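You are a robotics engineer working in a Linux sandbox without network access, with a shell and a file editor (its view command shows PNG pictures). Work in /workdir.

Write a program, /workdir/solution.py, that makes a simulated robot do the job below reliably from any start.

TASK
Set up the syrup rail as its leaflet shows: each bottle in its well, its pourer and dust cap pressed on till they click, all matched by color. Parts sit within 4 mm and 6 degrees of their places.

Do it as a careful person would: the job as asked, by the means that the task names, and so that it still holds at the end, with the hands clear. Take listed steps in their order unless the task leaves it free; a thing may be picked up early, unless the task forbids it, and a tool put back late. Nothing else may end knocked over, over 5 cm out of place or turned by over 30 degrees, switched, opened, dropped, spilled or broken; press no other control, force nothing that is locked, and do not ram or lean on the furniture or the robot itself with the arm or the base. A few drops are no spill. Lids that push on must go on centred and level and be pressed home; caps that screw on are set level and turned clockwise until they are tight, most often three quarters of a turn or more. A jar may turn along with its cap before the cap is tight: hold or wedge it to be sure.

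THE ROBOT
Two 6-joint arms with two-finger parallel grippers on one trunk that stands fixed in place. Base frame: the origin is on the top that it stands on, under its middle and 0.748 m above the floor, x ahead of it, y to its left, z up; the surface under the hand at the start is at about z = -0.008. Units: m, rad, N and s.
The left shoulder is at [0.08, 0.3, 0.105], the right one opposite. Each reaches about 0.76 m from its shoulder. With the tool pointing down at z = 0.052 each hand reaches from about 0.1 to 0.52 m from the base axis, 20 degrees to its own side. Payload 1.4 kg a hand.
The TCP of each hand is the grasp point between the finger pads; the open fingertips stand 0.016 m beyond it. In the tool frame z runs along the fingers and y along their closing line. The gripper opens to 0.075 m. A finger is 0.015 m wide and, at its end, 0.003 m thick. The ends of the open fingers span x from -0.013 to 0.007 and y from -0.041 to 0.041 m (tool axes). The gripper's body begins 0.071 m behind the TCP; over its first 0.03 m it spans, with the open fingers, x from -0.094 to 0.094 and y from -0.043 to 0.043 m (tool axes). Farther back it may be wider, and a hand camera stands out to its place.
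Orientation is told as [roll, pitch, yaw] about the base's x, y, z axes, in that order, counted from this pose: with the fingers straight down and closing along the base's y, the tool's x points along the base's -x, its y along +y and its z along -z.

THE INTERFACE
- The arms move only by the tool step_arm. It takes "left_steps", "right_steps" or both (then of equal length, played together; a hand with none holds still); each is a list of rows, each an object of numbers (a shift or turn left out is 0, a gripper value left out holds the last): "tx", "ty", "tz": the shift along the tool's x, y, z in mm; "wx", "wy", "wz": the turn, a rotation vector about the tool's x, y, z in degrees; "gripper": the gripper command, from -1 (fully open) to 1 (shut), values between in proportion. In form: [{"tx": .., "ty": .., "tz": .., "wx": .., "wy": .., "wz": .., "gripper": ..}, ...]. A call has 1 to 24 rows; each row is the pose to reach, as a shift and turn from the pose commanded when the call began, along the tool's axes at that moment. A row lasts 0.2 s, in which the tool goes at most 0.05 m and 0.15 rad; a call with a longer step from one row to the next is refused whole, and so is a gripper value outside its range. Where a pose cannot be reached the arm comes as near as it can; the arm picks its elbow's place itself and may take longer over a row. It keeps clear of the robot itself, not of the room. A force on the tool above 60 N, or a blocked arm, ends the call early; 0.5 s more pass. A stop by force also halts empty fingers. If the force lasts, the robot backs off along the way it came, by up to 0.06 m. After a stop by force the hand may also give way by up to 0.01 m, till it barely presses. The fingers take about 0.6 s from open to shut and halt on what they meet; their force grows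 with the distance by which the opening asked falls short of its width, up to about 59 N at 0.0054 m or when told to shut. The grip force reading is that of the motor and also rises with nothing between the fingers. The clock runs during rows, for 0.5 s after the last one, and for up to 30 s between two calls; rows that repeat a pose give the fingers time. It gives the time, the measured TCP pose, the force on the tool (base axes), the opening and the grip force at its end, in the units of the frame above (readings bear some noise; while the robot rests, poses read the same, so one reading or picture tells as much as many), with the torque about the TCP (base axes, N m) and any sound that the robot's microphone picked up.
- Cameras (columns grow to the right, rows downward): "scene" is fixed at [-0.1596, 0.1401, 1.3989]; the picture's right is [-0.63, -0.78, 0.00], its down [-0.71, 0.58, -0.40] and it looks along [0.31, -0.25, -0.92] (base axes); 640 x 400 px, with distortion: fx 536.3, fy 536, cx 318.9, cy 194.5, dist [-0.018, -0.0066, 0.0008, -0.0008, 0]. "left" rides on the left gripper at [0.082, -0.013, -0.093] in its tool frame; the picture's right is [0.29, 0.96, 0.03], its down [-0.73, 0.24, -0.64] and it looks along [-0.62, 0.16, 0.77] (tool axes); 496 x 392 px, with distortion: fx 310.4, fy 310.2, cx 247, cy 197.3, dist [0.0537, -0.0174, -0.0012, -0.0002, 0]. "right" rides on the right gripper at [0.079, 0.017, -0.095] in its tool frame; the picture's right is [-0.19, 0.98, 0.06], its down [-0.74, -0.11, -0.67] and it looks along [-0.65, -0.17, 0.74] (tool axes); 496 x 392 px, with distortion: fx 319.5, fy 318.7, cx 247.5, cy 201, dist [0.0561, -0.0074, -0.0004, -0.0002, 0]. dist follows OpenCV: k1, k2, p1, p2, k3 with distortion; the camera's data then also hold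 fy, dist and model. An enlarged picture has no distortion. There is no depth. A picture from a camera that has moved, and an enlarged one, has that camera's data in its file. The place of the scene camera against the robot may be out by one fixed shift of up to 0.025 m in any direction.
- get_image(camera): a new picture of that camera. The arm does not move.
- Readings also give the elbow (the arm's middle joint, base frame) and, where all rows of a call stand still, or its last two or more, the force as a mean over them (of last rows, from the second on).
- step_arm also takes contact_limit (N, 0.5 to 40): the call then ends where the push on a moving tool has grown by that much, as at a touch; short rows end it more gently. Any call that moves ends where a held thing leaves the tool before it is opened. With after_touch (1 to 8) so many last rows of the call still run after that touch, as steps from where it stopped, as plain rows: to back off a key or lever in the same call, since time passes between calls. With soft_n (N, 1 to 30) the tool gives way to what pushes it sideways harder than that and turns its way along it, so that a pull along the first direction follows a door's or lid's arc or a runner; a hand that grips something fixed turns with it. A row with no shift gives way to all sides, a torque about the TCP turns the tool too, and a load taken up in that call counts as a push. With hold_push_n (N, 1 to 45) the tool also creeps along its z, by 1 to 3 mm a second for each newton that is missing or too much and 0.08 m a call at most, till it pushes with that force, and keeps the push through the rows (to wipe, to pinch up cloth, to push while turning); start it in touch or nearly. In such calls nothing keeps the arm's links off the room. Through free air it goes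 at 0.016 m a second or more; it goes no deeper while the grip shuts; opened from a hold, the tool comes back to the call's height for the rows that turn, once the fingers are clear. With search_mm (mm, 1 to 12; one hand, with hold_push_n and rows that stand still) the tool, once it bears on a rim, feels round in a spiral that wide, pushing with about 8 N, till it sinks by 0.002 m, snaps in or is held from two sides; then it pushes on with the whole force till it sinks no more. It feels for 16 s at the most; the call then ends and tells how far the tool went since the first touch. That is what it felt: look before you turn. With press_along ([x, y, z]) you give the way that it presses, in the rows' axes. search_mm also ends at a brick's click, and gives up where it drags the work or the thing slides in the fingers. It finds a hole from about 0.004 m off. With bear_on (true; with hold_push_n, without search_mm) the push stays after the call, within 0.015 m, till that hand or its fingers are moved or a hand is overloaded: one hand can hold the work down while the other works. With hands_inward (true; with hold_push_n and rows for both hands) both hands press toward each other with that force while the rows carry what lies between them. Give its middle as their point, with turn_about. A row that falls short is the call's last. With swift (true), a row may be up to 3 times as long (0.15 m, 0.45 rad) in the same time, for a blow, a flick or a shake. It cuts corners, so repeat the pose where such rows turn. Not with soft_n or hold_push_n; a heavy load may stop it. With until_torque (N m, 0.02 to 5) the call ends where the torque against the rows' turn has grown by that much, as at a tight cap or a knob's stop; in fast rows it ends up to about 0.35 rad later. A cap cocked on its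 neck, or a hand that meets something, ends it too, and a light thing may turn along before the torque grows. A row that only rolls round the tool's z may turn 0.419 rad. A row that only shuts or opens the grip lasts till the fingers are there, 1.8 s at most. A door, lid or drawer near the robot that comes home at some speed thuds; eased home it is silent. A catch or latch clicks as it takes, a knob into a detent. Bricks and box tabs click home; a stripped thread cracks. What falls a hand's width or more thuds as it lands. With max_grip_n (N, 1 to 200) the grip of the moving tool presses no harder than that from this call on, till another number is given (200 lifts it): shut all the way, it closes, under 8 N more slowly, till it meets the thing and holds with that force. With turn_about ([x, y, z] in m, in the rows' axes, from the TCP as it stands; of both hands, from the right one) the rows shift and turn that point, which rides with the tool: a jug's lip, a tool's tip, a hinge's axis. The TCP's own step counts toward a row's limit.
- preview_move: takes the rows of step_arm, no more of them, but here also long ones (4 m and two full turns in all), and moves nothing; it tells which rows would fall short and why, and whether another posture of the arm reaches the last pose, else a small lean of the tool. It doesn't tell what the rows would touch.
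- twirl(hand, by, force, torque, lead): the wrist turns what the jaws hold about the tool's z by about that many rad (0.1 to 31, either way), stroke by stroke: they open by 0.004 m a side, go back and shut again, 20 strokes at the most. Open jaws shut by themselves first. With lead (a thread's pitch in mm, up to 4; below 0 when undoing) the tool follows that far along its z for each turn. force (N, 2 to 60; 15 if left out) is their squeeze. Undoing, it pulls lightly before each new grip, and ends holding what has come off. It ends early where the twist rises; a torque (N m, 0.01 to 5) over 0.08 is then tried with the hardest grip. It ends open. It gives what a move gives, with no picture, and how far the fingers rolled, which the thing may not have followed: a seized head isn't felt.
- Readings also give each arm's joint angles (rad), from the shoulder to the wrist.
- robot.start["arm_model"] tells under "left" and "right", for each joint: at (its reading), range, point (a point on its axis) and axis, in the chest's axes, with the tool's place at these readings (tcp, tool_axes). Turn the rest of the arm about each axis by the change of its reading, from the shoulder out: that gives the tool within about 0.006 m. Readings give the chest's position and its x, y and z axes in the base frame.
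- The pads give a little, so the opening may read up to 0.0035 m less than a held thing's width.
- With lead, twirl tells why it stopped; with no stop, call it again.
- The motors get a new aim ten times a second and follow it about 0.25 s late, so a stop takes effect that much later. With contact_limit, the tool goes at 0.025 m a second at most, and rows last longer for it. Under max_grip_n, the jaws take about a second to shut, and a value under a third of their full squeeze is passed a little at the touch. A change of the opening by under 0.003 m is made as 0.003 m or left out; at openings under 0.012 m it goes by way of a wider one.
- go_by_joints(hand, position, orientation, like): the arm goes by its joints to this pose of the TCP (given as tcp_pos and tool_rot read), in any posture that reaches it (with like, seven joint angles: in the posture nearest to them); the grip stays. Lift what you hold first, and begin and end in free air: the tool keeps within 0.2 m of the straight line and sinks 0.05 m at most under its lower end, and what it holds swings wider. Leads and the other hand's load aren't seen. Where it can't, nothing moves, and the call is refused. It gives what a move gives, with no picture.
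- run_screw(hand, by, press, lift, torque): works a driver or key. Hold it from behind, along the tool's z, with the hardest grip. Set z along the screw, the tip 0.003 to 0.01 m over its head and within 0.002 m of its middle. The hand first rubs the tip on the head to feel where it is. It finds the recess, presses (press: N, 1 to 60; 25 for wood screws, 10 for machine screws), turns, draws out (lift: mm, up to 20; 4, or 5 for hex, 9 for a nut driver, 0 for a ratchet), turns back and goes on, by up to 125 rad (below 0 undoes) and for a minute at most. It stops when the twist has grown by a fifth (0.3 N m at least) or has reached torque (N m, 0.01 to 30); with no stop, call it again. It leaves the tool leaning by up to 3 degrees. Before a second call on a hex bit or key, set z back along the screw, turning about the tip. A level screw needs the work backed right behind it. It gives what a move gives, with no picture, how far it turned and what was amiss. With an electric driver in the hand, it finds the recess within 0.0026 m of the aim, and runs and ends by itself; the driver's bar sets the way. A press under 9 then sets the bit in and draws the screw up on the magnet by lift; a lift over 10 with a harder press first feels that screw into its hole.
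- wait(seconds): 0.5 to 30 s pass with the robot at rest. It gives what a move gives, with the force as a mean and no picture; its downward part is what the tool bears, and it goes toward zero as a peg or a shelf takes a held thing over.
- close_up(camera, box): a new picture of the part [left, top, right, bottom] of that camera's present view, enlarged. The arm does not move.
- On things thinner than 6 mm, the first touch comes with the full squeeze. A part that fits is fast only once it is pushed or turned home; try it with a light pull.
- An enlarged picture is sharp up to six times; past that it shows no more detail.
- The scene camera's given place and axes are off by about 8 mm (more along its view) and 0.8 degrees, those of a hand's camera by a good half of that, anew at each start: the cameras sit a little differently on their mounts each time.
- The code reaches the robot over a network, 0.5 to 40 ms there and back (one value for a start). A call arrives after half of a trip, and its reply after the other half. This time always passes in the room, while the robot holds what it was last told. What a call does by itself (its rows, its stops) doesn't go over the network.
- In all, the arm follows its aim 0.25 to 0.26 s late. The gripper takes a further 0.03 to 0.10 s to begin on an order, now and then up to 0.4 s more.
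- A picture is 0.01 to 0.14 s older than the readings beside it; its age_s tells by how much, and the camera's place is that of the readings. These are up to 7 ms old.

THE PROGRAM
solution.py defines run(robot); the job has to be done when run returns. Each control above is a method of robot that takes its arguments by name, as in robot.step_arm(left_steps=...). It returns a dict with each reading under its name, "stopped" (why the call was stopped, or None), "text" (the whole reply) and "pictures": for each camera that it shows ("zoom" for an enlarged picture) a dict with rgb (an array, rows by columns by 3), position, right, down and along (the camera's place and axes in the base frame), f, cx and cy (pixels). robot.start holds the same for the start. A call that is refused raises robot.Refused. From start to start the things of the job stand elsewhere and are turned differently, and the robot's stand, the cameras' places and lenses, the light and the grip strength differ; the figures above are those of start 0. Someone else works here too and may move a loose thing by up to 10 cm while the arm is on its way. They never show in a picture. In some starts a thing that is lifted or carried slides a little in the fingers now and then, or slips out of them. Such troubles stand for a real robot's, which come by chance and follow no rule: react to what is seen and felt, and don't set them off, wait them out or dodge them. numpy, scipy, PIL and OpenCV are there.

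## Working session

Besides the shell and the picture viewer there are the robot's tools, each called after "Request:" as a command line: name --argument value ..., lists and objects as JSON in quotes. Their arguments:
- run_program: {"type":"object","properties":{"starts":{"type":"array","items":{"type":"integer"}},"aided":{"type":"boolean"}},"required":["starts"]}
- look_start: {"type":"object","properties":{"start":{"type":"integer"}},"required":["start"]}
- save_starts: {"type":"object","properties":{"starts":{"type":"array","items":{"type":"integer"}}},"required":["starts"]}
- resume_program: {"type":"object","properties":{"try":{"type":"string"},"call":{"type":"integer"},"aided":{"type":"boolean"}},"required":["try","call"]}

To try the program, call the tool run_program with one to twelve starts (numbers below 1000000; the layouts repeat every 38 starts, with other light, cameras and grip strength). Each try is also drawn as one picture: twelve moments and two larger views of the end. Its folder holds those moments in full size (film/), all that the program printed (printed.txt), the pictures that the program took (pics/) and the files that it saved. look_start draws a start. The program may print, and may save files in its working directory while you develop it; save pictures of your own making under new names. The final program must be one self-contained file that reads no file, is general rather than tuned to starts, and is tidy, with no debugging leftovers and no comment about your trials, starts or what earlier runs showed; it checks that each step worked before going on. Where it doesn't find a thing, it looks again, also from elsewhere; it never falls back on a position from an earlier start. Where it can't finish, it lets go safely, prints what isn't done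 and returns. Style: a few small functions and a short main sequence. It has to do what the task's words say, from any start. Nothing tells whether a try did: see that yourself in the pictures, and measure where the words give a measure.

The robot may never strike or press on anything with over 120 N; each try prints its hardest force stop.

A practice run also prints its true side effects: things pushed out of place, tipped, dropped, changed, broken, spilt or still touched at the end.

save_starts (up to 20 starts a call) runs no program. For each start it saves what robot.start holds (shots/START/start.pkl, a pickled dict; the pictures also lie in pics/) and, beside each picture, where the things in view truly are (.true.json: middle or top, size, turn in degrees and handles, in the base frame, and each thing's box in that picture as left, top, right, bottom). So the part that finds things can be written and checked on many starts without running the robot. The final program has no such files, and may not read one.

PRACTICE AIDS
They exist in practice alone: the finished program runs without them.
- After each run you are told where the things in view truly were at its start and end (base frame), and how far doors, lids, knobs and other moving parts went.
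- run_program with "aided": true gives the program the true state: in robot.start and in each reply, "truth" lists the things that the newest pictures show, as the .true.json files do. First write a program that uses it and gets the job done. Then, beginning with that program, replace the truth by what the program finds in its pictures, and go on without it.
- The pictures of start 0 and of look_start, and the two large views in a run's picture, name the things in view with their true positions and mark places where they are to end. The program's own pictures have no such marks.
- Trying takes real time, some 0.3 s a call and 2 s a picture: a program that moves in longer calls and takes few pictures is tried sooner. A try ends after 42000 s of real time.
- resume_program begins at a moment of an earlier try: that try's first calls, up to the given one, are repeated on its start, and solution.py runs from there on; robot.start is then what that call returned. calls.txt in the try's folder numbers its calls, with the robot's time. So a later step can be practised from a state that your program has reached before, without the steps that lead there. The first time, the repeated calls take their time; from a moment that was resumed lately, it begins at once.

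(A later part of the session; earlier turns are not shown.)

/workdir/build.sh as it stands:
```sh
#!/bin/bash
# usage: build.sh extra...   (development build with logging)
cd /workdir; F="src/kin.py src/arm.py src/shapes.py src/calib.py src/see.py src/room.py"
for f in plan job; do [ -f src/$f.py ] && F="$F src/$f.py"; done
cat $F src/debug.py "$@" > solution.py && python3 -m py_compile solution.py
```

```bash
cd /workdir && ./build.sh && wc -l src/*.py solution.py
```

```text
   425 src/arm.py
   111 src/calib.py
    77 src/debug.py
    27 src/exp0.py
    54 src/exp1.py
    20 src/exp10.py
    27 src/exp11.py
    45 src/exp2.py
    73 src/exp3.py
    38 src/exp4.py
    42 src/exp5.py
    67 src/exp6.py
    24 src/exp7.py
    27 src/exp8.py
     8 src/exp9.py
   359 src/job.py
    89 src/kin.py
   155 src/plan.py
   215 src/room.py
   217 src/see.py
   236 src/shapes.py
  1884 solution.py
  4220 total
```

```bash
cd /workdir && cat src/kin.py src/arm.py
```

```text
import copy
import itertools
from collections import namedtuple

import cv2
import numpy as np
from scipy.sparse.csgraph import dijkstra
from scipy.spatial import ConvexHull
from scipy.spatial.transform import Rotation as Rot

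UP = np.array([0.0, 0.0, 1.0])
SIDE = {"left": 1.0, "right": -1.0}
DOWN_POSE = np.diag([-1.0, 1.0, -1.0])
UPPER, FORE, FORE_BEND, WRIST = 0.264, 0.25224, 0.24017, 0.074
TCP_OFFSET = np.array([0.0440, 0.0, 0.1662])
Q_LOW = np.array([-2.583, -1.535, 0.035, -1.535, 0.035, -2.059])
Q_HIGH = np.array([3.019, 2.059, 3.054, 1.535, 3.106, 2.059])
SWING = np.array([0.5, 0.5, 0.4, 0.25, 0.18, 0.14])
RANDOM = np.random.default_rng(0)


def unit(v):
    v = np.asarray(v, float)
    return v / np.maximum(np.linalg.norm(v, axis=-1, keepdims=True), 1e-12)


def pose(R, p):
    T = np.zeros(np.broadcast_shapes(np.shape(R)[:-2], np.shape(p)[:-1]) + (4, 4))
    T[..., :3, :3], T[..., :3, 3], T[..., 3, 3] = R, p, 1.0
    return T


def chain(hand, q):
    """Tool pose, joint points and joint axes for (batches of) six joint angles."""
    q = np.asarray(q, float)
    side = SIDE[hand]
    a = [q[..., i, None] for i in range(6)]
    out = np.cos(a[0]) * [1, 0, 0] - side * np.sin(a[0]) * [0, 1, 0]
    normal = np.cross(UP, out)
    lean = lambda t: np.sin(t) * out + np.cos(t) * UP
    base = np.array([0.06, 0.3 * side, 0.105]) + 0 * out
    shoulder = base + 0.02 * out
    elbow = shoulder + UPPER * lean(a[1])
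    wrist = elbow + FORE * lean(a[1] + a[2] - FORE_BEND)
    link = lean(a[1] + a[2] + a[3])
    centre = wrist + WRIST * link
    x0 = np.cross(normal, link)
    z = np.sin(a[4]) * link - side * np.cos(a[4]) * normal
    x = np.cos(a[5]) * x0 - side * np.sin(a[5]) * np.cross(z, x0)
    R = np.stack([x, np.cross(z, x), z], -1)
    points = np.stack([base, shoulder, elbow, wrist, centre, centre], -2)
    axes = np.stack([-side * UP + 0 * out, normal, normal, normal, -side * x0, -side * z], -2)
    return pose(R, centre + R @ TCP_OFFSET), points, axes


def inverse(hand, T, zero_error=0.0):
    """Joint angles for (batches of) tool poses, and their margin to the limits (below 0: out of reach)."""
    side = SIDE[hand]
    x, z = T[..., :3, 0], T[..., :3, 2]
    centre = T[..., :3, 3] - T[..., :3, :3] @ TCP_OFFSET - [0.06, 0.3 * side, 0.105]
    out = unit(centre * [1, 1, 0])
    normal = np.cross(UP, out)
    dot = lambda u, v: (u * v).sum(-1)
    link = unit(z - dot(z, normal)[..., None] * normal)
    wrist = centre - WRIST * link - 0.02 * out
    far = np.linalg.norm(wrist, axis=-1)
    bend = np.arccos(np.clip((far ** 2 - UPPER ** 2 - FORE ** 2) / (2 * UPPER * FORE), -1, 1))
    q2 = np.arctan2(dot(wrist, out), wrist[..., 2]) - np.arctan2(FORE * np.sin(bend), UPPER + FORE * np.cos(bend))
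    q3 = bend + FORE_BEND
    q4 = (np.arctan2(dot(link, out), link[..., 2]) - q2 - q3 + np.pi) % (2 * np.pi) - np.pi
    x0 = np.cross(normal, link)
    q = np.stack([-side * np.arctan2(out[..., 1], out[..., 0]), q2, q3, q4,
                  np.arccos(np.clip(-side * dot(z, normal), -1, 1)),
                  np.arctan2(-side * dot(x, np.cross(z, x0)), dot(x, x0))], -1)
    return q, np.minimum(np.minimum(q - zero_error - Q_LOW, Q_HIGH - q + zero_error).min(-1), 0.5 * (bend - 0.2))


def jacobian(hand, q, point=None):
    """How a point that rides with the tool (the TCP unless given) moves with each joint."""
    T, points, axes = chain(hand, q)
    return np.cross(axes, (T[:3, 3] if point is None else point) - points).T


def read_pose(r, hand):
    return pose(Rot.from_euler("xyz", r[hand + "_tool_rot"]).as_matrix() @ DOWN_POSE, r[hand + "_tcp_pos"])


def read_joints(r, hand):
    return np.delete(np.array(r[hand + "_joint angles"], float), 2)


# ---------------------------------------------------------------- solids and clearance

class Trouble(Exception):
    """A step that did not work."""


class Barred(Trouble):
    """The robot would not take a posture."""


class Lost(Trouble):
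    """A thing is not where it was last seen."""


def twist(v):
    """Pose from a shift and a rotation vector."""
    v = np.asarray(v, float)
    return pose(Rot.from_rotvec(v[..., 3:]).as_matrix(), v[..., :3])


def shifted(T, by):
    return pose(T[..., :3, :3], T[..., :3, 3] + by)


def carry(T, points):
    """Points (n, 3) taken from the frame(s) T into its parent frame."""
    return points @ np.swapaxes(T[..., :3, :3], -1, -2) + T[..., None, :3, 3]


def frame(origin, z, toward=(0.8, 0.6, 0.001)):
    """Pose with the given z axis, whose x axis is as near as can be to `toward`."""
    z = unit(z)
    y = unit(np.cross(z, toward))
    return pose(np.stack(np.broadcast_arrays(np.cross(y, z), y, z), -1), origin)


def flat(x, y, z, yaw):
    return twist([x, y, z, 0, 0, yaw])


class Solid:
    """A box (three half sizes) or a cylinder (radius, half height) about `middle` in the frame T."""

    def __init__(self, T, middle, half):
        self.R, self.middle, self.half = T[:3, :3], T[:3, :3] @ middle + T[:3, 3], np.array(half)
        self.radius = np.linalg.norm(half)

    def distance(self, points):
        p = (points - self.middle) @ self.R
        if len(self.half) == 2:
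            p = np.stack([np.hypot(p[..., 0], p[..., 1]), p[..., 2]], -1)
        d = np.abs(p) - self.half
        return np.sqrt((np.maximum(d, 0) ** 2).sum(-1)) + np.minimum(d.max(-1), 0)


class Hull:
    """The convex solid around some corners."""

    def __init__(self, corners):
        self.planes = np.unique(ConvexHull(corners).equations.round(7), axis=0)
        self.middle, self.radius = np.mean(corners, 0), np.inf

    def distance(self, points):
        return (points @ self.planes[:, :3].T + self.planes[:, 3]).max(-1)

    def hides(self, eye, points):
        closing = (points - eye) @ self.planes[:, :3].T + 1e-15
        cut = -(self.planes[:, :3] @ eye + self.planes[:, 3]) / closing
        return np.where(closing < 0, cut, 0).max(-1) < np.where(closing > 0, cut, 1).min(-1)


def rod(a, b, radius):
    return Solid(frame((a + b) / 2, b - a), [0, 0, 0], [radius, np.linalg.norm(b - a) / 2 + 0.8 * radius])


# A finger's sections: z, least x, greatest x and thickness (tool axes).
FINGER = np.array([[0.016, -0.005, 0.0065, 0.003], [-0.010, -0.030, 0.007, 0.008],
                   [-0.035, -0.057, 0.007, 0.017], [-0.054, -0.095, 0.007, 0.024]])


def hand_balls(width, mount):
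    """Balls (x, y, z, radius in tool axes) that fill the fingers, the gripper's body and its camera."""
    balls = []
    for z in (0.0145, 0.009, 0.002, -0.007, -0.018, -0.032, -0.046, -0.062):
        low, high, thick = (np.interp(-z, -FINGER[:, 0], column) for column in FINGER.T[1:])
        balls += [[x, side * (width + thick) / 2, z, thick / 2] for side in (-1, 1)
                  for x in np.linspace(low + thick / 2, high - thick / 2, 3 + (z < 0.005))]
    balls += [[x, y, -0.076, 0.022] for x in (-0.078, -0.044, -0.01) for y in (-0.028, 0, 0.028)]
    lens = mount[:3, 3] - 0.012 * mount[:3, 2]
    balls += [[*lens, 0.023]] + [[*p, 0.012] for p in np.linspace(lens, [-0.02, 0, -0.13], 6)[1:-1]]
    return np.array(balls + [[-0.044, 0, z, 0.037] for z in (-0.12, -0.15, -0.18)])


def hand_blocks(width, margin):
    """Corners of convex blocks that cover the fingers and the palm (tool axes)."""
    grown = FINGER + margin * np.array([1, -1, 1, 1])
    blocks = [[[x, side * (width / 2 + y), z] for z, low, high, thick in grown[i:i + 2] for x in (low, high) for y in (0, thick)]
              for side in (-1, 1) for i in range(len(FINGER) - 1)]
    return np.array(blocks + [list(itertools.product((-0.1, -0.003), (-0.07, 0.07), (-0.056, -0.075)))])


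# ---------------------------------------------------------------- pictures

class Picture:
    """An undistorted picture with its camera's pose."""

    def __init__(self, data, T):
        self.rgb, self.f, self.centre, self.T = data["rgb"], data["f"], np.array([data["cx"], data["cy"]]), T
        self.blocks = []

    def without(self, block):
        """The same picture, less what a block covers."""
        masked = copy.copy(self)
        masked.blocks = self.blocks + [block]
        return masked

    def pixels(self, points):
        p = (points - self.T[:3, 3]) @ self.T[:3, :3]
        return self.f * p[..., :2] / np.maximum(p[..., 2:], 1e-4) + self.centre

    def rays(self, pixels):
        d = (np.asarray(pixels, float) - self.centre) / self.f
        return unit(np.concatenate([d, np.ones_like(d[..., :1])], -1)) @ self.T[:3, :3].T


def camera_pose(data):
    return pose(Rot.from_matrix(np.array([data["right"], data["down"], data["along"]]).T).as_matrix(), data["position"])


def sample(image, pixels):
    """Values of an image at an (n, m, 2) array of pixel places."""
    return cv2.remap(image, np.clip(pixels, -9, 9999).astype(np.float32), None, cv2.INTER_LINEAR)


# ---------------------------------------------------------------- one arm

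PARK = np.array([-0.5, -0.6, 1.9, 1.0, 1.57, 0.0])
STIFFNESS = np.array([80.0, 80.0, 80.0, 10.0, 10.0, 10.0])
GIVE = np.array([0.0008, 0.0045, 0.002])
FRICTION = np.array([0.006, 0.011, 0.017, 0.017, 0.009, 0.008])


def between(joints, link, shares):
    """Points along one link of the arm, from the joint points (n, 6, 3)."""
    return joints[:, link, None] + np.array(shares)[:, None] * (joints[:, link + 1, None] - joints[:, link, None])


def weight_torques(hand, q):
    """Rough torque of the arm's own weight about each joint."""
    T, P, axes = chain(hand, q)
    x, z = T[..., :3, 0], T[..., :3, 2]
    masses = [(1.2, 2, (P[..., 1, :] + P[..., 2, :]) / 2), (1.0, 3, (P[..., 2, :] + P[..., 3, :]) / 2),
              (0.4, 4, P[..., 4, :]), (1.0, 6, P[..., 4, :] + 0.06 * z + 0.012 * x)]
    return sum((np.cross(at[..., None, :] - P, -9.81 * kg * UP) * axes).sum(-1) * (np.arange(6) < joints)
               for kg, joints, at in masses)


class Arm:
    """Moves one arm in true joint angles, which differ from the motors' readings by a calibrated error."""

    def __init__(self, robot, name, room):
        self.robot, self.name, self.room = robot, name, room
        self.lens = robot.start["pictures"][name]
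        self.command = np.delete(robot.start["arm_model"][name]["at"], 2)
        self.told_mount = np.linalg.inv(chain(name, self.command)[0]) @ camera_pose(self.lens)
        self.mount = self.told_mount
        self.zero_error, self.give, self.drag = np.zeros(6), GIVE, np.outer([-1, 1], FRICTION)
        self.held, self.shunned, self.clicks = None, [], 0
        self.note(robot.start)
        self.reset_command()

    def note(self, reply):
        """Take the joint angles from a reply, sharpened by the finer reading of the tool's place."""
        q = read_joints(reply, self.name)
        J = jacobian(self.name, q)
        miss = np.array(reply[self.name + "_tcp_pos"]) - chain(self.name, q)[0][:3, 3]
        self.reading = q + J.T @ np.linalg.solve(J @ J.T + 0.03 * np.eye(3), miss)
        self.width = reply[self.name + "_width"]
        self.clicks += any(line.startswith("heard") and ("snap" in line or "click" in line) for line in reply["text"].splitlines())
        self.reply = reply

    def error(self, q, command):
        """True joint angles less the read ones: a zero error, and bending and play under the load."""
        load = weight_torques(self.name, q) - STIFFNESS * (command - q)
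        return self.zero_error + np.repeat(self.give[:2], 3) * load + self.give[2] * np.tanh(load / 0.2)

    @property
    def q(self):
        return self.reading + self.error(self.reading, self.command)

    @property
    def T(self):
        return chain(self.name, self.q)[0]

    def solve(self, T):
        return inverse(self.name, T, self.zero_error)

    def reset_command(self):
        """Command the place where the arm is, so that the commanded pose is known again."""
        self.command = np.clip(self.reading, Q_LOW + 0.005, Q_HIGH - 0.005)
        T = chain(self.name, self.command)[0]
        angles = Rot.from_matrix(T[:3, :3] @ DOWN_POSE).as_euler("xyz")
        self.note(self.robot.go_by_joints(hand=self.name, position=T[:3, 3].tolist(), orientation=angles.tolist(),
                                          like=np.insert(self.command, 2, 0).tolist()))

    def rows(self, aims):
        """The motors' aims (n, 6) as rows of steps."""
        steps = np.linalg.inv(chain(self.name, self.command)[0]) @ chain(self.name, aims)[0]
        numbers = np.c_[steps[:, :3, 3] * 1000, Rot.from_matrix(steps[:, :3, :3]).as_rotvec(degrees=True)]
        return {self.name + "_steps": [dict(zip(("tx", "ty", "tz", "wx", "wy", "wz"), row)) for row in numbers.tolist()]}

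    def allows(self, T):
        """Ask the robot whether it would take a pose; if not, the posture is shunned."""
        q = self.solve(T)[0]
        barred = "no clear posture" in self.robot.preview_move(**self.rows(q[None] - self.zero_error))["text"]
        self.shunned += [q] * barred
        return not barred

    def play(self, path, lead):
        """Send true joint angles as rows, with the motors' aims ahead of them by `lead`."""
        rough = path - self.zero_error
        aims = np.clip(path - self.error(rough, rough + lead) + lead, Q_LOW + 0.005, Q_HIGH - 0.005)
        for part in np.array_split(np.arange(len(aims)), (len(aims) + 23) // 24):
            try:
                self.note(self.robot.step_arm(**self.rows(aims[part]), swift=True))
                self.command = aims[part[-1]]
                stopped = self.reply["stopped"]
                barred = "out of reach" in self.reply["text"] or np.abs(self.q - path[part[-1]]).max() > 0.2
            except self.robot.Refused:
                stopped, barred = None, True
            if stopped or barred:
                log("STOP", stopped, self.reading, aims[part[-1]])
                self.reset_command()
                raise Trouble(f"the {self.name} arm was {stopped}") if stopped else Barred(f"the {self.name} arm fell short")

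    def set_grip(self, width, **options):
        rows = [{"gripper": float(np.clip(1 - 2 * width / 0.075, -1, 1))}]
        self.note(self.robot.step_arm(**{self.name + "_steps": rows}, **options))

    def solids(self):
        T, P, _ = chain(self.name, self.q)
        return [rod(P[0] - 0.08 * UP, P[0], 0.055), rod(P[1], P[2], 0.05), rod(P[2], P[3], 0.065),
                rod(P[3], P[4], 0.08), Solid(T, [0.005, 0, -0.07], [0.105, 0.065, 0.09])]

    def clearance(self, q, width=None, skip=()):
        """Least distance of the arm and its load from everything else, for joint angles (n, 6).

        With a width, the hand is taken to be empty and opened so far."""
        T, P, axes = chain(self.name, q)
        balls = hand_balls(self.width if width is None else width, self.mount)
        if width is None and self.held:
            balls = np.r_[self.held.balls(), balls]
        motor = P[:, 4] + 0.06 * SIDE[self.name] * axes[:, 4]
        points = np.concatenate([carry(T, balls[:, :3]), between(P, 2, [0, 0.25, 0.5, 0.75, 1]), motor[:, None]], 1)
        radii = np.r_[balls[:, 3], 0.05, 0.04, 0.035, 0.035, 0.04, 0.04]
        low, high = points.min(0) - radii[:, None], points.max(0) + radii[:, None]
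        gaps = []
        for solid in self.room.solids(self, skip):
            near = np.linalg.norm(np.clip(solid.middle, low, high) - solid.middle, axis=1) < solid.radius + 0.05
            gaps.append((solid.distance(points[:, near]) - radii[near]).min(1, initial=0.05))
        gaps += [0.5 * (np.linalg.norm((q - bad) * SWING, axis=1) - 0.05) for bad in self.shunned]
        return np.min(gaps + [self.own_clearance(q, balls[:-3])], 0)

    def own_clearance(self, q, balls):
        """Least distance of balls that ride with the tool from the arm's own base and links."""
        T, P, _ = chain(self.name, q)
        own = np.concatenate([P[:, :1] - 0.06 * UP, between(P, 1, [0, 0.2, 0.4, 0.6, 0.8, 1]), between(P, 2, [0.3, 0.55])], 1)
        radii = balls[:, 3, None] + np.r_[0.058, 0.056, [0.044] * 7]
        return (np.linalg.norm(carry(T, balls[:, :3])[:, :, None] - own[:, None], axis=-1) - radii).min((1, 2))

    def route(self, goal):
        """Corners of a free way in joint space, from a lazily checked graph of random postures."""
        ends = np.array([self.q, goal])
        least = self.clearance(ends) - 0.002

        def free(q, room):
            return self.clearance(q) > np.minimum((least + 5 * room * np.abs(q[:, None] - ends) @ SWING).min(1), room)

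        def passable(a, b, room):
            return free(np.linspace(a, b, 3 + int(np.abs(b - a) @ SWING / 0.012)), room).all()

        if passable(*ends, 0.025):
            return ends
        for room, spread in itertools.product((0.025, 0.016, 0.008), (0.15, 0.3, 0.6)):
            q = ends[0] + np.clip(RANDOM.uniform(-0.4, 1.4, (400, 1)), 0, 1) * (goal - ends[0])
            q = np.clip(q + spread * RANDOM.normal([0, -0.5, -0.5, 0, 0, 0], 1, (400, 6)), Q_LOW + 0.25, Q_HIGH - 0.25)
            q[:, 2] = np.maximum(q[:, 2], 0.6)
            T = chain(self.name, ends)[0][:, None]
            away = RANDOM.uniform(0, 0.1, (2, 30, 1)) * UP - RANDOM.uniform(0, 0.1, (2, 30, 1)) * T[..., :3, 2]
            exits, margin = self.solve(shifted(T, away + RANDOM.normal(0, 0.05 * spread, away.shape)).reshape(-1, 4, 4))
            nodes = np.r_[ends, RANDOM.permutation(exits[(margin > 0.03) & free(exits, room)])[:20], q[free(q, room + 0.005)][:35]]
            cost = np.linalg.norm((nodes[:, None] - nodes) * SWING, axis=-1) + 0.03
            checked = set()
            for _ in range(200):
                before = dijkstra(cost, indices=1, return_predecessors=True)[1]
                if before[0] < 0:
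                    break
                way = [0]
                while way[-1] != 1:
                    way.append(before[way[-1]])
                legs = set(zip(way, way[1:]))
                for a, b in legs - checked:
                    cost[a, b] = cost[b, a] = cost[a, b] * passable(nodes[a], nodes[b], room)
                if all(cost[leg] for leg in legs):
                    return nodes[way]
                checked |= legs
        raise Trouble(f"the {self.name} arm has no free way")

    def paced(self, q, speed):
        """Rows along a finely given path, eased at both ends."""
        T = chain(self.name, q)[0]
        steps = np.linalg.inv(T[:-1]) @ T[1:]
        rows = np.max([np.linalg.norm(steps[:, :3, 3], axis=1) / (0.2 * speed), np.abs(np.diff(q, axis=0)).max(1) / 0.22,
                       Rot.from_matrix(steps[:, :3, :3]).magnitude() / 0.26], 0)
        clock = np.r_[0, np.cumsum(rows + 1e-9)]
        pace = np.r_[0.5, np.ones(int(clock[-1])), 0.5]
        times = np.cumsum(pace) / pace.sum() * clock[-1]
        return np.stack([np.interp(times, clock, joint) for joint in q.T], 1)

    def travel(self, a, b):
        """Go from one posture to another, creeping where it is narrow."""
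        q = np.linspace(a, b, 40)
        wide = np.flatnonzero(self.clearance(q) > 0.02)
        first, last = wide[[0, -1]] if len(wide) > 4 else (39, 39)
        if first > 0:
            self.creep(self.paced(q[:first + 1], 0.05), free=False)
        if last > first:
            self.play(self.paced(q[first:last + 1], 0.17 if self.held else 0.25), self.drag.mean(0))
        if last < 39:
            self.creep(self.paced(q[last:], 0.05), free=False)

    def go(self, goal):
        """Travel to joint angles by a free way, and by another if the robot bars that one."""
        for _ in range(3):
            corners = self.route(goal)
            try:
                for a, b in zip(corners, corners[1:]):
                    self.travel(a, b)
                return
            except Barred:
                if np.abs(self.q - b).max() > 0.2:
                    self.shunned.append(self.q + 0.2 * unit(b - self.q))
        raise Barred(f"the {self.name} arm does not get there")

    def rest(self, seconds=0.5):
        self.note(self.robot.wait(seconds=seconds))

    def feel_friction(self):
        """Rock the joints, with the tool nearly still, to learn how far each aim must lead to move its joint either way."""
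        q, middle = self.q, self.drag.mean(0)
        sways = np.array(list(itertools.product((1, -1), repeat=6))) * (FRICTION + 0.014)
        sway = sways[np.argmin(np.linalg.norm(np.sign(sways) @ jacobian(self.name, q).T, axis=1))]
        leads = []
        for lead in (middle + sway, middle - sway):
            self.play(np.tile(q, (3, 1)), lead)
            leads.append(self.command - self.reading)
        self.drag = np.mean(leads, 0) + np.outer([-1, 1], (np.ptp(leads, axis=0) + np.ptp(self.drag, axis=0)) / 4)

    def creep(self, path, free=True):
        """Follow joint angles exactly, leading each joint by its friction, which is learnt anew in free air."""
        path = np.r_[[self.q], path]
        moving = np.ptp(path, axis=0) * np.maximum(np.linalg.norm(jacobian(self.name, self.q), axis=0), 0.1) > 0.0004
        forward = np.diff(path, axis=0) > 0
        lead = np.where(moving, np.where(forward, self.drag[1], self.drag[0]), self.drag.mean(0))
        self.play(np.r_[path, path[[-1, -1]]], np.r_[lead[:1], lead, lead[[-1, -1]]])
        if free:
            self.drag[forward[-1] * 1, np.arange(6)] += 0.5 * moving * (self.command - self.reading - lead[-1])

    def glide(self, T, speed=0.025, free=True):
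        """Creep to a pose in a straight line."""
        step = np.linalg.inv(self.T) @ T
        way = np.r_[step[:3, 3], Rot.from_matrix(step[:3, :3]).as_rotvec()]
        q, margin = self.solve(self.T @ twist(np.linspace(0 * way, way, 20)))
        if margin.min() < -0.03:
            raise Trouble(f"the {self.name} arm cannot reach")
        self.creep(self.paced(q, speed), free)

    def look(self, target=None, radius=None, margin=0.0015):
        """A picture of the hand's camera: all that it sees, or enlarged about a target."""
        size = np.array(self.lens["rgb"].shape[1::-1])
        box = np.r_[0, 0, size]
        if target is not None:
            whole = Picture(self.lens, self.T @ self.mount)
            half = np.clip(whole.f * radius / np.linalg.norm(target - whole.T[:3, 3]), 33, size[1] / 2) * size / size[1]
            middle = np.clip(whole.pixels(target), half, size - half)
            box = np.r_[middle - half, middle + half]
        data = self.robot.close_up(camera=self.name, box=np.round(box).astype(int).tolist())["pictures"]["zoom"]
        reading = inverse(self.name, camera_pose(data) @ np.linalg.inv(self.told_mount))[0]
        picture = Picture(data, chain(self.name, reading + self.error(reading, self.command))[0] @ self.mount)
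        picture.hand, picture.reading, picture.command, picture.width = self.name, reading, self.command, self.width
        picture.blocks = [Hull(carry(picture.T @ np.linalg.inv(self.mount), block)) for block in hand_blocks(self.width, margin)]
        return picture

    def sees(self, q, points):
        """Which points (k, 3) the camera sees past its own hand in each posture (n, 6)."""
        own = Picture({**self.lens, "f": 1.1 * self.lens["f"]}, self.mount)
        own.blocks = [Hull(block) for block in hand_blocks(self.width, 0.004)]
        local = carry(np.linalg.inv(chain(self.name, q)[0]), points).reshape(-1, 3)
        return in_sight(own, local, [self.held] if self.held else []).reshape(len(q), len(points))

    def viewpoints(self, points, near, far, skip=(), around=None):
        """Random free postures that face some points, the ways from those to the camera, and the share seen of them."""
        target = points.mean(0)
        back = unit(RANDOM.normal(size=(12000, 3)) + 0.7 * UP)
        sight = frame(np.zeros(3), RANDOM.uniform([-0.45, -0.42, 1], [0.45, -0.1, 1], back.shape))
        cameras = frame(target + back * RANDOM.uniform(near, far, (len(back), 1)), -back, RANDOM.normal(size=back.shape))
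        T = cameras @ np.linalg.inv(self.mount @ sight)
        if around is not None:
            T = np.r_[chain(self.name, around + RANDOM.normal(size=(600, 6)) * RANDOM.uniform(0.02, 0.07, (600, 1)) / SWING)[0], T]
        q, margin = self.solve(T)
        q = q[(margin > 0.08) & (strain(q) < 1)][:900]
        q = np.r_[[PARK], q]
        q = q[np.r_[True, self.clearance(q)[1:] > 0.028]]
        ways = (chain(self.name, q)[0] @ self.mount)[:, :3, 3] - target
        lines = (points[::4] + target)[:, None, None] / 2 + np.geomspace(0.06, 0.9, 14)[:, None, None] * ways
        gap = np.min([solid.distance(lines).min(1) for solid in self.room.solids(self, skip)], 0)
        return q, ways, self.sees(q, points).mean(1) * np.clip(0.5 + gap / 0.006, 0.1, 1).mean(0)


def strain(q):
    """How near postures come to those in which the arm is inexact: folded back, stretched, or with the wrist in line."""
    return (((-0.5 - q[..., 1]) / 0.5).clip(0) ** 2 + ((0.85 - q[..., 2]) / 0.35).clip(0) ** 2
            + ((0.65 - np.sin(q[..., 4])) / 0.27).clip(0) ** 2 + ((np.abs(q[..., 0]) - 1.7) / 0.4).clip(0) ** 2)
```

```bash
cd /workdir && cat src/shapes.py src/calib.py
```

```text
# ---------------------------------------------------------------- shapes, and fitting them to pictures

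ROOM, TINT, HOLE, BLACK, STEEL, GLASS, LIP, WOOD = range(8)
COLOURS = ("green", "red", "yellow", "blue")


def lathe(*rows, at=((0, 0),)):
    """Cone bands (x, y, z0, r0, z1, r1, material) from rows (z, radius, material up to there) in mm."""
    rows = [(z + 0.005 * i, *rest) for i, (z, *rest) in enumerate(rows)]
    return np.array([[x, y, *a[:2], *b[:2], 1000 * b[2]] for x, y in at for a, b in zip(rows, rows[1:])]) / 1000


WELLS = [(x, 0) for x in (-105, -35, 35, 105)]
RINGS = [(x, 55) for x in (-87, -29, 29, 87)]
PEGS = [(x, -55) for x in (-87, -29, 29, 87)]
PLATE = np.concatenate([np.linspace([0.12 * x, 0.1 * y, 0.008], [-0.12 * y, 0.1 * x, 0.008], 50, endpoint=False)
                        for x, y in ((1, 1), (-1, 1), (-1, -1), (1, -1))])
SHAPES = {
    "bottle": lathe((0, 0), (0, 22, GLASS), (3, 24, GLASS), (40, 24.25, GLASS), (88, 24.25, TINT), (92, 24, GLASS), (102, 21, GLASS),
                    (113, 12.5, GLASS), (135, 12.5, GLASS), (135, 9.5, GLASS), (112, 9, GLASS)),
    "pourer": lathe((0, 0), (0, 7, BLACK), (2.6, 8.5, BLACK), (19.2, 8.5, BLACK), (19.2, 13, TINT), (20.2, 14, TINT), (30.2, 14, TINT),
                    (31.2, 13, TINT), (31.3, 5.8, TINT), (41, 5.8, STEEL), (41, 3.4, STEEL), (65, 3.2, STEEL), (66.9, 2.3, STEEL),
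                    (66.9, 0, STEEL)),
    "cap": lathe((26, 0), (26, 3.6, HOLE), (0.8, 3.9, HOLE), (0, 4.7, TINT), (0, 7.17, TINT), (26.6, 7.17, TINT), (30, 6.55, TINT),
                 (31.9, 4.2, TINT), (31.9, 0, TINT)),
    "rail": lathe((45, 34), (45, 24.6, WOOD), (12, 24.6, BLACK), (12, 0, LIP), at=WELLS),
    "board": np.r_[lathe((8, 14), (28, 14, HOLE), (28, 8.8, WOOD), (8, 8.8, BLACK), (8, 0, BLACK), at=RINGS),
                   lathe((8, 3.3), (17, 3.3, HOLE), (17, 0, WOOD), at=PEGS)],
}
# The same things for keeping clear of them: middle and half sizes of cylinders and boxes, in mm.
BULK = {
    "bottle": [((0, 0, 53), (24, 53)), ((0, 0, 120), (13, 15))],
    "pourer": [((0, 0, 10), (8.6, 10)), ((0, 0, 25), (14, 6)), ((0, 0, 49), (4.5, 18))],
    "cap": [((0, 0, 16), (7.2, 16))],
    "rail": [((0, 0, 22), (145, 42, 23))],
    "board": [((0, 0, 4), (120, 100, 4))] + [((*at, 18), (14, 10)) for at in RINGS] + [((*at, 12), (3.3, 5)) for at in PEGS],
}


def tint(rgb, colour):
    """How strongly pixels show one of the four colours, from 0 to 1."""
    r, g, b = np.moveaxis(np.asarray(rgb, np.float32), -1, 0)
    if colour == "yellow":
        return (2.4 * (np.minimum(g, 0.8 * r) - 1.3 * b) / (r + 200)).clip(0)
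    main, rest, gain = {"red": (r, 1.6 * g, 1.5), "green": (g, 1.05 * np.maximum(r, b), 2.3),
                        "blue": (b, 1.1 * np.maximum(r, g), 2.2)}[colour]
    return (gain * (main - rest) / (main + 100)).clip(0)


def likeness(rgb, colour):
    """How much pixels look like each material."""
    light, dyed = np.log(rgb.max(-1) + 15) / 2, tint(rgb, colour or "red")
    pale = np.log(rgb.min(-1) + 15) - light
    cool = 0.6 * (1 + np.tanh(6 * np.log((rgb[..., 1] + 15) / (rgb[..., 0] + 15)) + 0.5)) * (1 - 4 * dyed).clip(0)
    return np.stack([0 * light, 1.5 * dyed, -light, -light, 0 * light, cool, pale, 0 * light])


class Body:
    """A thing of known shape with its pose and its size factor."""

    def __init__(self, kind, colour, T, size):
        self.kind, self.colour, self.T, self.size = kind, colour, T, size

    @property
    def name(self):
        return f"{self.colour} {self.kind}" if self.colour else self.kind

    @property
    def upright(self):
        return self.T[2, 2] > 0.9

    def at(self, T):
        return Body(self.kind, self.colour, T, self.size)

    def swollen(self):
        """A part made larger about its middle, to cover it in spite of small errors."""
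        return Body(self.kind, self.colour, pose(self.T[:3, :3], self.point(-0.25 * SHAPES[self.kind][:, 4].max())), 1.5 * self.size)

    def point(self, z, x=0.0, y=0.0):
        return self.T[:3, :3] @ [x, y, z] * self.size + self.T[:3, 3]

    def span(self, low, high):
        """A few points round a part between two heights."""
        radius = max(half[0] for _, half in BULK[self.kind]) / 1000
        return np.array([self.point(z, x * radius, y * radius) for z in np.linspace(low, high, 3)
                         for x, y in ((1, 0), (0, 1), (-1, 0), (0, -1))])

    def solids(self):
        return [Solid(self.T, np.array(middle) * self.size / 1000, np.array(half) * self.size / 1000) for middle, half in BULK[self.kind]]

    def balls(self):
        """Balls (x, y, z, radius) that fill a part."""
        return np.array([[*self.point((middle[2] + z) / 1000), r * self.size / 1000] for middle, (r, half) in BULK[self.kind]
                         for z in np.linspace(-1, 1, 4) * max(half - 0.8 * r, 0)])

    def lowest(self):
        """The point on which a part rests."""
        _, _, z, r = SHAPES[self.kind].T[:4]
        rim = self.T[:3, 3] + self.size * (z[:, None] * self.T[:3, 2] + r[:, None] * frame(UP, self.T[:3, 2], -UP)[:3, 0])
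        return rim[rim[:, 2].argmin()]

    def hits(self, eye, rays):
        """Distance to the surface that each ray meets first, and its material."""
        x, y, z0, r0, z1, r1, material = SHAPES[self.kind].T
        ox, oy, oz = (eye - self.T[:3, 3]) @ self.T[:3, :3] / self.size
        dx, dy, dz = (rays @ self.T[:3, :3]).T[..., None]
        slope = (r1 - r0) / (z1 - z0)
        r = r0 + slope * (oz - z0)
        a, b = dx ** 2 + dy ** 2 - (slope * dz) ** 2, (ox - x) * dx + (oy - y) * dy - r * slope * dz
        square = b ** 2 - a * ((ox - x) ** 2 + (oy - y) ** 2 - r ** 2)
        far = (np.multiply.outer([-1, 1], np.sqrt(np.abs(square))) - b) / a
        far = np.where((square > 0) & (far > 0) & ((oz + far * dz - z0) * (oz + far * dz - z1) <= 0), far, np.inf).min(0)
        return far.min(1) * self.size, np.where(np.isfinite(far.min(1)), material[far.argmin(1)], ROOM).astype(int)

    def hides(self, eye, points):
        return self.hits(eye, unit(points - eye))[0] < np.linalg.norm(points - eye, axis=1)

    def contour(self, eye):
        """Points on the edges that an eye sees, their normals, and the materials behind and ahead of them."""
        local_eye = (eye - self.T[:3, 3]) @ self.T[:3, :3] / self.size
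        spacing = {"cap": 0.001, "pourer": 0.0014}.get(self.kind, 0.003)
        outline = PLATE if self.kind == "board" else PLATE[:0]
        points, tangents = [outline], [outline - np.roll(outline, 1, 0)]
        for x, y, z0, r0, z1, r1, material in SHAPES[self.kind]:
            turn = np.linspace(0, 2 * np.pi, int(2 * np.pi * r1 / spacing), endpoint=False)
            points.append(np.c_[x + r1 * np.cos(turn), y + r1 * np.sin(turn), z1 + 0 * turn])
            tangents.append(np.c_[-np.sin(turn), np.cos(turn), 0 * turn])
            ex, ey, ez = local_eye - [x, y, z0]
            grazing = (r0 + ez * (r1 - r0) / (z1 - z0)) / np.hypot(ex, ey)
            count = round(np.hypot(z1 - z0, r1 - r0) / spacing)
            for turn in np.arctan2(ey, ex) + np.arccos(grazing) * np.array([-1, 1]) if abs(grazing) < 1 and count else []:
                a, b = (np.array([x + r * np.cos(turn), y + r * np.sin(turn), z]) for z, r in ((z0, r0), (z1, r1)))
                points.append(a + (np.arange(count)[:, None] + 0.5) / count * (b - a))
                tangents.append(np.tile(b - a, (count, 1)))
        points = carry(self.T, np.concatenate(points) * self.size)
        normals = unit(np.cross(points - eye, np.concatenate(tangents) @ self.T[:3, :3].T))
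        sides = np.array([self.hits(eye, unit(points + step * normals - eye))[1] for step in (-4e-5, 4e-5)])
        real = (sides[0] != sides[1]) & ((self.kind != "rail") | (sides.min(0) != ROOM))
        real[:len(outline)] = True
        return points[real], normals[real], sides[:, real]


def in_sight(picture, points, others=()):
    """Which points are inside the picture and hidden neither by the camera's own hand nor by other bodies."""
    eye = picture.T[:3, 3]
    pixels = picture.pixels(points)
    seen = ((pixels > 3) & (pixels < np.array(picture.rgb.shape[1::-1]) - 4)).all(1)
    for block in [*picture.blocks, *others]:
        seen &= ~block.hides(eye, points)
    return seen


def sight_mask(picture, places):
    """The same as a mask for a fine grid of places (n, m, 3), with a margin."""
    coarse = places[2::5, 2::5]
    seen = in_sight(picture, coarse.reshape(-1, 3)).reshape(coarse.shape[:2])
    return cv2.resize(cv2.erode(seen.astype(np.uint8), np.ones((3, 3))), places.shape[1::-1])


def profiles(body, picture, reach, others=()):
    """Contour points, their normals, steps along those, and at each step how sharp an edge is and how like the right one."""
    points, normals, sides = body.contour(picture.T[:3, 3])
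    seen = in_sight(picture, points, others)
    pixel = np.linalg.norm(points - picture.T[:3, 3], axis=1).mean() / picture.f
    points, normals, sides = points[seen], normals[seen], sides[:, seen]
    step = max(reach / 10, 0.7 * pixel)
    steps = np.arange(-13, 14) * step
    along = unit(np.cross(normals, points - picture.T[:3, 3]))
    lines = points[:, None] + steps[:, None] * normals[:, None]
    rgb = np.mean([sample(picture.rgb, picture.pixels(lines + shift * step * along[:, None])) if seen.any() else lines
                   for shift in (-1.5, 0, 1.5)], 0)
    rise = lambda v: (v[:, 4:] + v[:, 3:-1] - v[:, 1:-3] - v[:, :-4]) / 2
    like, each = likeness(rgb, body.colour), np.arange(len(points))
    sharp = np.linalg.norm(rise(rgb), axis=-1)
    plain = np.isin(sides, (ROOM, STEEL, WOOD)).all(0)[:, None]
    clear = np.where(plain, sharp / 300, np.sqrt(rise(like[sides[1], each] - like[sides[0], each]).clip(0) * sharp / 200))
    return points, normals, steps[2:-2], sharp, clear


def edges(body, picture, reach, others=()):
    """Contour points, their normals, how far along those the picture shows the edge, and how clearly (0 to 1)."""
    points, normals, steps, sharp, clear = profiles(body, picture, reach, others)
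    each = np.arange(len(points))
    best = 1 + (clear * np.exp(-0.5 * (steps / reach) ** 2))[:, 1:-1].argmax(1)
    best = (best + np.argmax([sharp[each, best + k] for k in (-1, 0, 1)], 0) - 1).clip(1, 21)
    before, top, after = (sharp[each, best + k] for k in (-1, 0, 1))
    between = ((after - before) / np.maximum(4 * top - 2 * before - 2 * after, 1e-6)).clip(-1, 1)
    return points, normals, steps[best] + between * (steps[1] - steps[0]), np.tanh(clear[each, best] / 0.15) ** 2


def slide(body, pictures, reach, others=()):
    """The body shifted to where its outline as a whole meets the most edges."""
    shifts = np.array(list(itertools.product(np.linspace(-reach, reach, 21), repeat=3)))
    met = -0.06 * (shifts ** 2).sum(1) / reach ** 2
    for picture in pictures:
        _, normals, steps, _, clear = profiles(body, picture, reach, others)
        index = np.rint((shifts @ normals.T - steps[0]) / (steps[1] - steps[0])).astype(int).clip(0, len(steps) - 1)
        met += (np.tanh(clear / 0.1) ** 2)[np.arange(len(clear)), index].sum(1) / (len(clear) + 10)
    return body.at(shifted(body.T, shifts[np.argmax(met)]))


def fit(body, pictures, reaches, spread=(0.02, 0.02, 0.02, 0.5, 0.5, 0.5, 0), others=(), play=0.0015):
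    """The body moved so that its edges lie on those in the pictures, and the share of edges that then do.

    `spread` tells how well its shift, turn (own axes) and size are known. All cameras but the last may be off by `play`."""
    scale = np.r_[spread, np.full(3 * len(pictures) - 3, play), 0, 0, 0]
    x = np.zeros(len(scale))
    moved = body.at(body.T)
    for reach in reaches:
        rows, misses, weights = [], [], []
        for i, picture in enumerate(pictures):
            own = slice(7 + 3 * i, 10 + 3 * i)
            seen = moved.at(shifted(moved.T, (x * scale)[own]))
            points, normals, miss, clear = edges(seen, picture, reach, others)
            arm = points - seen.T[:3, 3]
            J = np.zeros((len(points), len(x)))
            J[:, :7] = np.c_[normals @ body.T[:3, :3], np.cross(arm, normals) @ body.T[:3, :3], (arm * normals).sum(1)]
            J[:, own] = normals
            rows.append(J * scale), misses.append(miss), weights.append(clear)
        J, miss, clear = np.concatenate(rows), np.concatenate(misses), np.concatenate(weights)
        change = np.zeros(len(x))
        for tolerance in reach * np.array([1, 0.5, 0.3, 0.25]):
            agreement = clear / (1 + ((miss - J @ change) / tolerance) ** 2) ** 2
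            weighted = J.T * agreement / (0.5 * reach) ** 2
            change = np.linalg.solve(weighted @ J + np.eye(len(x)), weighted @ miss - x)
        x += change
        moved = Body(body.kind, body.colour, body.T @ twist((x * scale)[:6]), body.size * (1 + x[6] * scale[6]))
    moved.shifts = (x * scale)[7:].reshape(-1, 3)
    return moved, agreement.sum() / (len(agreement) + 10)


def locate(body, pictures, reach, turn=(0, 0, 0), others=()):
    """`fit` after a search up to `reach` away."""
    return fit(slide(body, pictures, reach, others), pictures, np.geomspace(0.22 * reach, 0.001, 4), [reach / 3] * 3 + [*turn, 0], others)


# ---------------------------------------------------------------- calibration on the leaflet's print

def print_features(picture, sheet):
    """SIFT features of the picture as seen square to the sheet: their pixels, descriptors and places on it."""
    u, v = np.meshgrid(np.arange(-0.36, 0.36, 0.0009), np.arange(-0.25, 0.25, 0.0009))
    places = (sheet[:3, 3] + u[..., None] * sheet[:3, 0] + v[..., None] * sheet[:3, 1]).astype(np.float32)
    grey = sample(cv2.cvtColor(picture.rgb, cv2.COLOR_RGB2GRAY), picture.pixels(places))
    points, descriptors = cv2.SIFT_create(900, contrastThreshold=0.025).detectAndCompute(grey, sight_mask(picture, places))
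    if len(points) < 30:
        return None
    places = sample(places, np.array([[p.pt for p in points]]))[0]
    return picture.pixels(places), descriptors, places


def common_points(a, b):
    """Pixels of the same spots of one plane in two sets of features, (n, 2, 2)."""
    likeness = unit(a[1]).astype(np.float32) @ unit(b[1]).astype(np.float32).T
    best = likeness.argmax(1)
    second, first = np.partition(likeness, -2, axis=1)[:, -2:].T
    clear = (1 - first < 0.6 * (1 - second)) & (likeness.argmax(0)[best] == np.arange(len(best)))
    pairs = np.stack([a[0][clear], b[0][best[clear]]], 1)
    if len(pairs) < 25:
        return pairs[:0]
    return pairs[cv2.findHomography(pairs[:, 0], pairs[:, 1], cv2.RANSAC, 0.8)[1].ravel() > 0]


def match_prints(pictures, sheet):
    """Picture numbers (n, 2) and viewing rays in camera axes (n, 2, 3) of spots seen twice."""
    features = [print_features(p, sheet) for p in pictures]
    numbers, rays = [], []
    links = np.zeros(len(pictures))
    for i, j in RANDOM.permutation(list(itertools.combinations(range(len(pictures)), 2))):
        if features[i] and features[j] and min(links[i], links[j]) < 7:
            pairs = RANDOM.permutation(common_points(features[i], features[j]))[:30]
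            if len(pairs) >= 22:
                links[[i, j]] += 1
                numbers += [(i, j)] * len(pairs)
                rays += list(np.stack([pictures[k].rays(pairs[:, n]) @ pictures[k].T[:3, :3] for n, k in enumerate((i, j))], 1))
    return np.array(numbers), np.array(rays), links > 1


def fingertips(pictures, mount):
    """Viewing rays (camera axes) of the two open fingertips: the ends of what stays dark in all pictures."""
    lightest = np.sort([cv2.cvtColor(p.rgb, cv2.COLOR_RGB2GRAY) for p in pictures], 0)[-5:-1].mean(0).astype(np.float32)
    T = pictures[0].T @ np.linalg.inv(mount)
    steps = np.arange(-60, 61) * 0.0002
    rays = []
    for side in (-1, 1):
        tip = TIP * [1, side, 1]
        across = frame(tip, tip - mount[:3, 3], UP)
        points = tip - steps[:, None, None] * across[:3, 0] + steps[:, None] * across[:3, 1]
        patch = sample(lightest, pictures[0].pixels(carry(T, points)))
        dark = patch < (np.percentile(patch[-20:], 8) + np.median(patch[:40])) / 2
        labels = cv2.connectedComponents(dark.astype(np.uint8))[1]
        finger = labels == 1 + np.argmax(np.bincount(labels[-1], minlength=2)[1:])
        row = np.argmax(finger.sum(1) >= 6)
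        column = np.average(np.arange(len(steps)), weights=finger[row:row + 6].sum(0) + 1e-9)
        end = tip - steps[row] * across[:3, 0] + np.interp(column, np.arange(len(steps)), steps) * across[:3, 1]
        rays.append(unit(end - mount[:3, 3]) @ mount[:3, :3])
    return np.array(rays)


TIP = np.array([0.0046, 0.0391, 0.016])
ARM_SPREAD = np.r_[0.02, 0.02, 0.02, 0.07, 0.07, 0.07, [0.003] * 3, [0.006] * 3, 0.4 * GIVE]


def calibrate(pictures, sheet, arms):
    """Fit each arm's joint errors and camera mount so that all pictures agree on the sheet's print; gives the printed spots."""
    numbers, rays, linked = match_prints(pictures, sheet)
    own = {name: [i for i, p in enumerate(pictures) if p.hand == name] for name in arms}
    if min(linked[i].sum() for i in own.values()) < 9:
        raise Trouble("the leaflet was seen too seldom")
    tips = {name: fingertips([pictures[i] for i in own[name]], arms[name].told_mount) for name in arms}
    readings = {name: np.array([[pictures[i].reading, pictures[i].command] for i in own[name]]).swapaxes(0, 1) for name in arms}
    spread = np.r_[ARM_SPREAD, ARM_SPREAD, 0.1, 0.3, 0.3, np.full(6 * len(pictures), 0.0015)]

    def spots(x):
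        cameras = np.zeros((len(pictures), 4, 4))
        tip_miss = []
        for (name, arm), y in zip(arms.items(), x[:30].reshape(2, 15)):
            arm.zero_error, arm.mount, arm.give = y[:6], arm.told_mount @ twist(y[6:12]), GIVE + y[12:]
            q = readings[name][0] + arm.error(*readings[name]) + x[33:].reshape(-1, 6)[own[name]]
            cameras[own[name]] = chain(name, q)[0] @ arm.mount
            tip_miss.append(np.cross(carry(np.linalg.inv(arm.mount), TIP * [[1, -1, 1], [1, 1, 1]]), tips[name]))
        plane = sheet @ twist([0, 0, *x[30:33], 0])
        local = (np.linalg.inv(plane) @ cameras)[numbers]
        way = np.einsum("nkij,nkj->nki", local[..., :3, :3], rays)
        far = -local[..., 2, 3:] / way[..., 2:]
        on_plane = local[..., :3, 3] + far * way
        gain = np.abs(way[..., 2:] / far).min(1) / 0.0008
        return (on_plane[:, 0] - on_plane[:, 1])[:, :2] * gain, np.ravel(tip_miss) / 0.0005, carry(plane, on_plane.mean(1))

    def misfit(x):
        return np.concatenate([np.ravel(part) for part in spots(x * spread)[:2]])

    x = np.zeros(len(spread))
    for count, tolerance in [(33, t) for t in (300, 100, 30, 10, 10, 5, 5)] + [(len(x), t) for t in (5, 2)]:
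        miss = misfit(x)
        J = np.array([misfit(x + step) - miss for step in 1e-3 * np.eye(len(x))[:count]]).T * 1e3
        change = np.zeros(count)
        for _ in range(3):
            weighted = J.T / (1 + ((miss + J @ change) / tolerance) ** 2)
            change = -np.linalg.solve(weighted @ J + np.eye(count), weighted @ miss + x[:count])
        x[:count] += change
    miss, _, printed = spots(x * spread)
    log("calibrated", np.median(np.abs(miss)), linked.sum(), len(pictures), [a.zero_error * 1000 for a in arms.values()])
    if np.median(np.abs(miss)) > 2:
        raise Trouble("the pictures of the leaflet do not agree")
    return printed[np.abs(miss).max(1) < 3]
```

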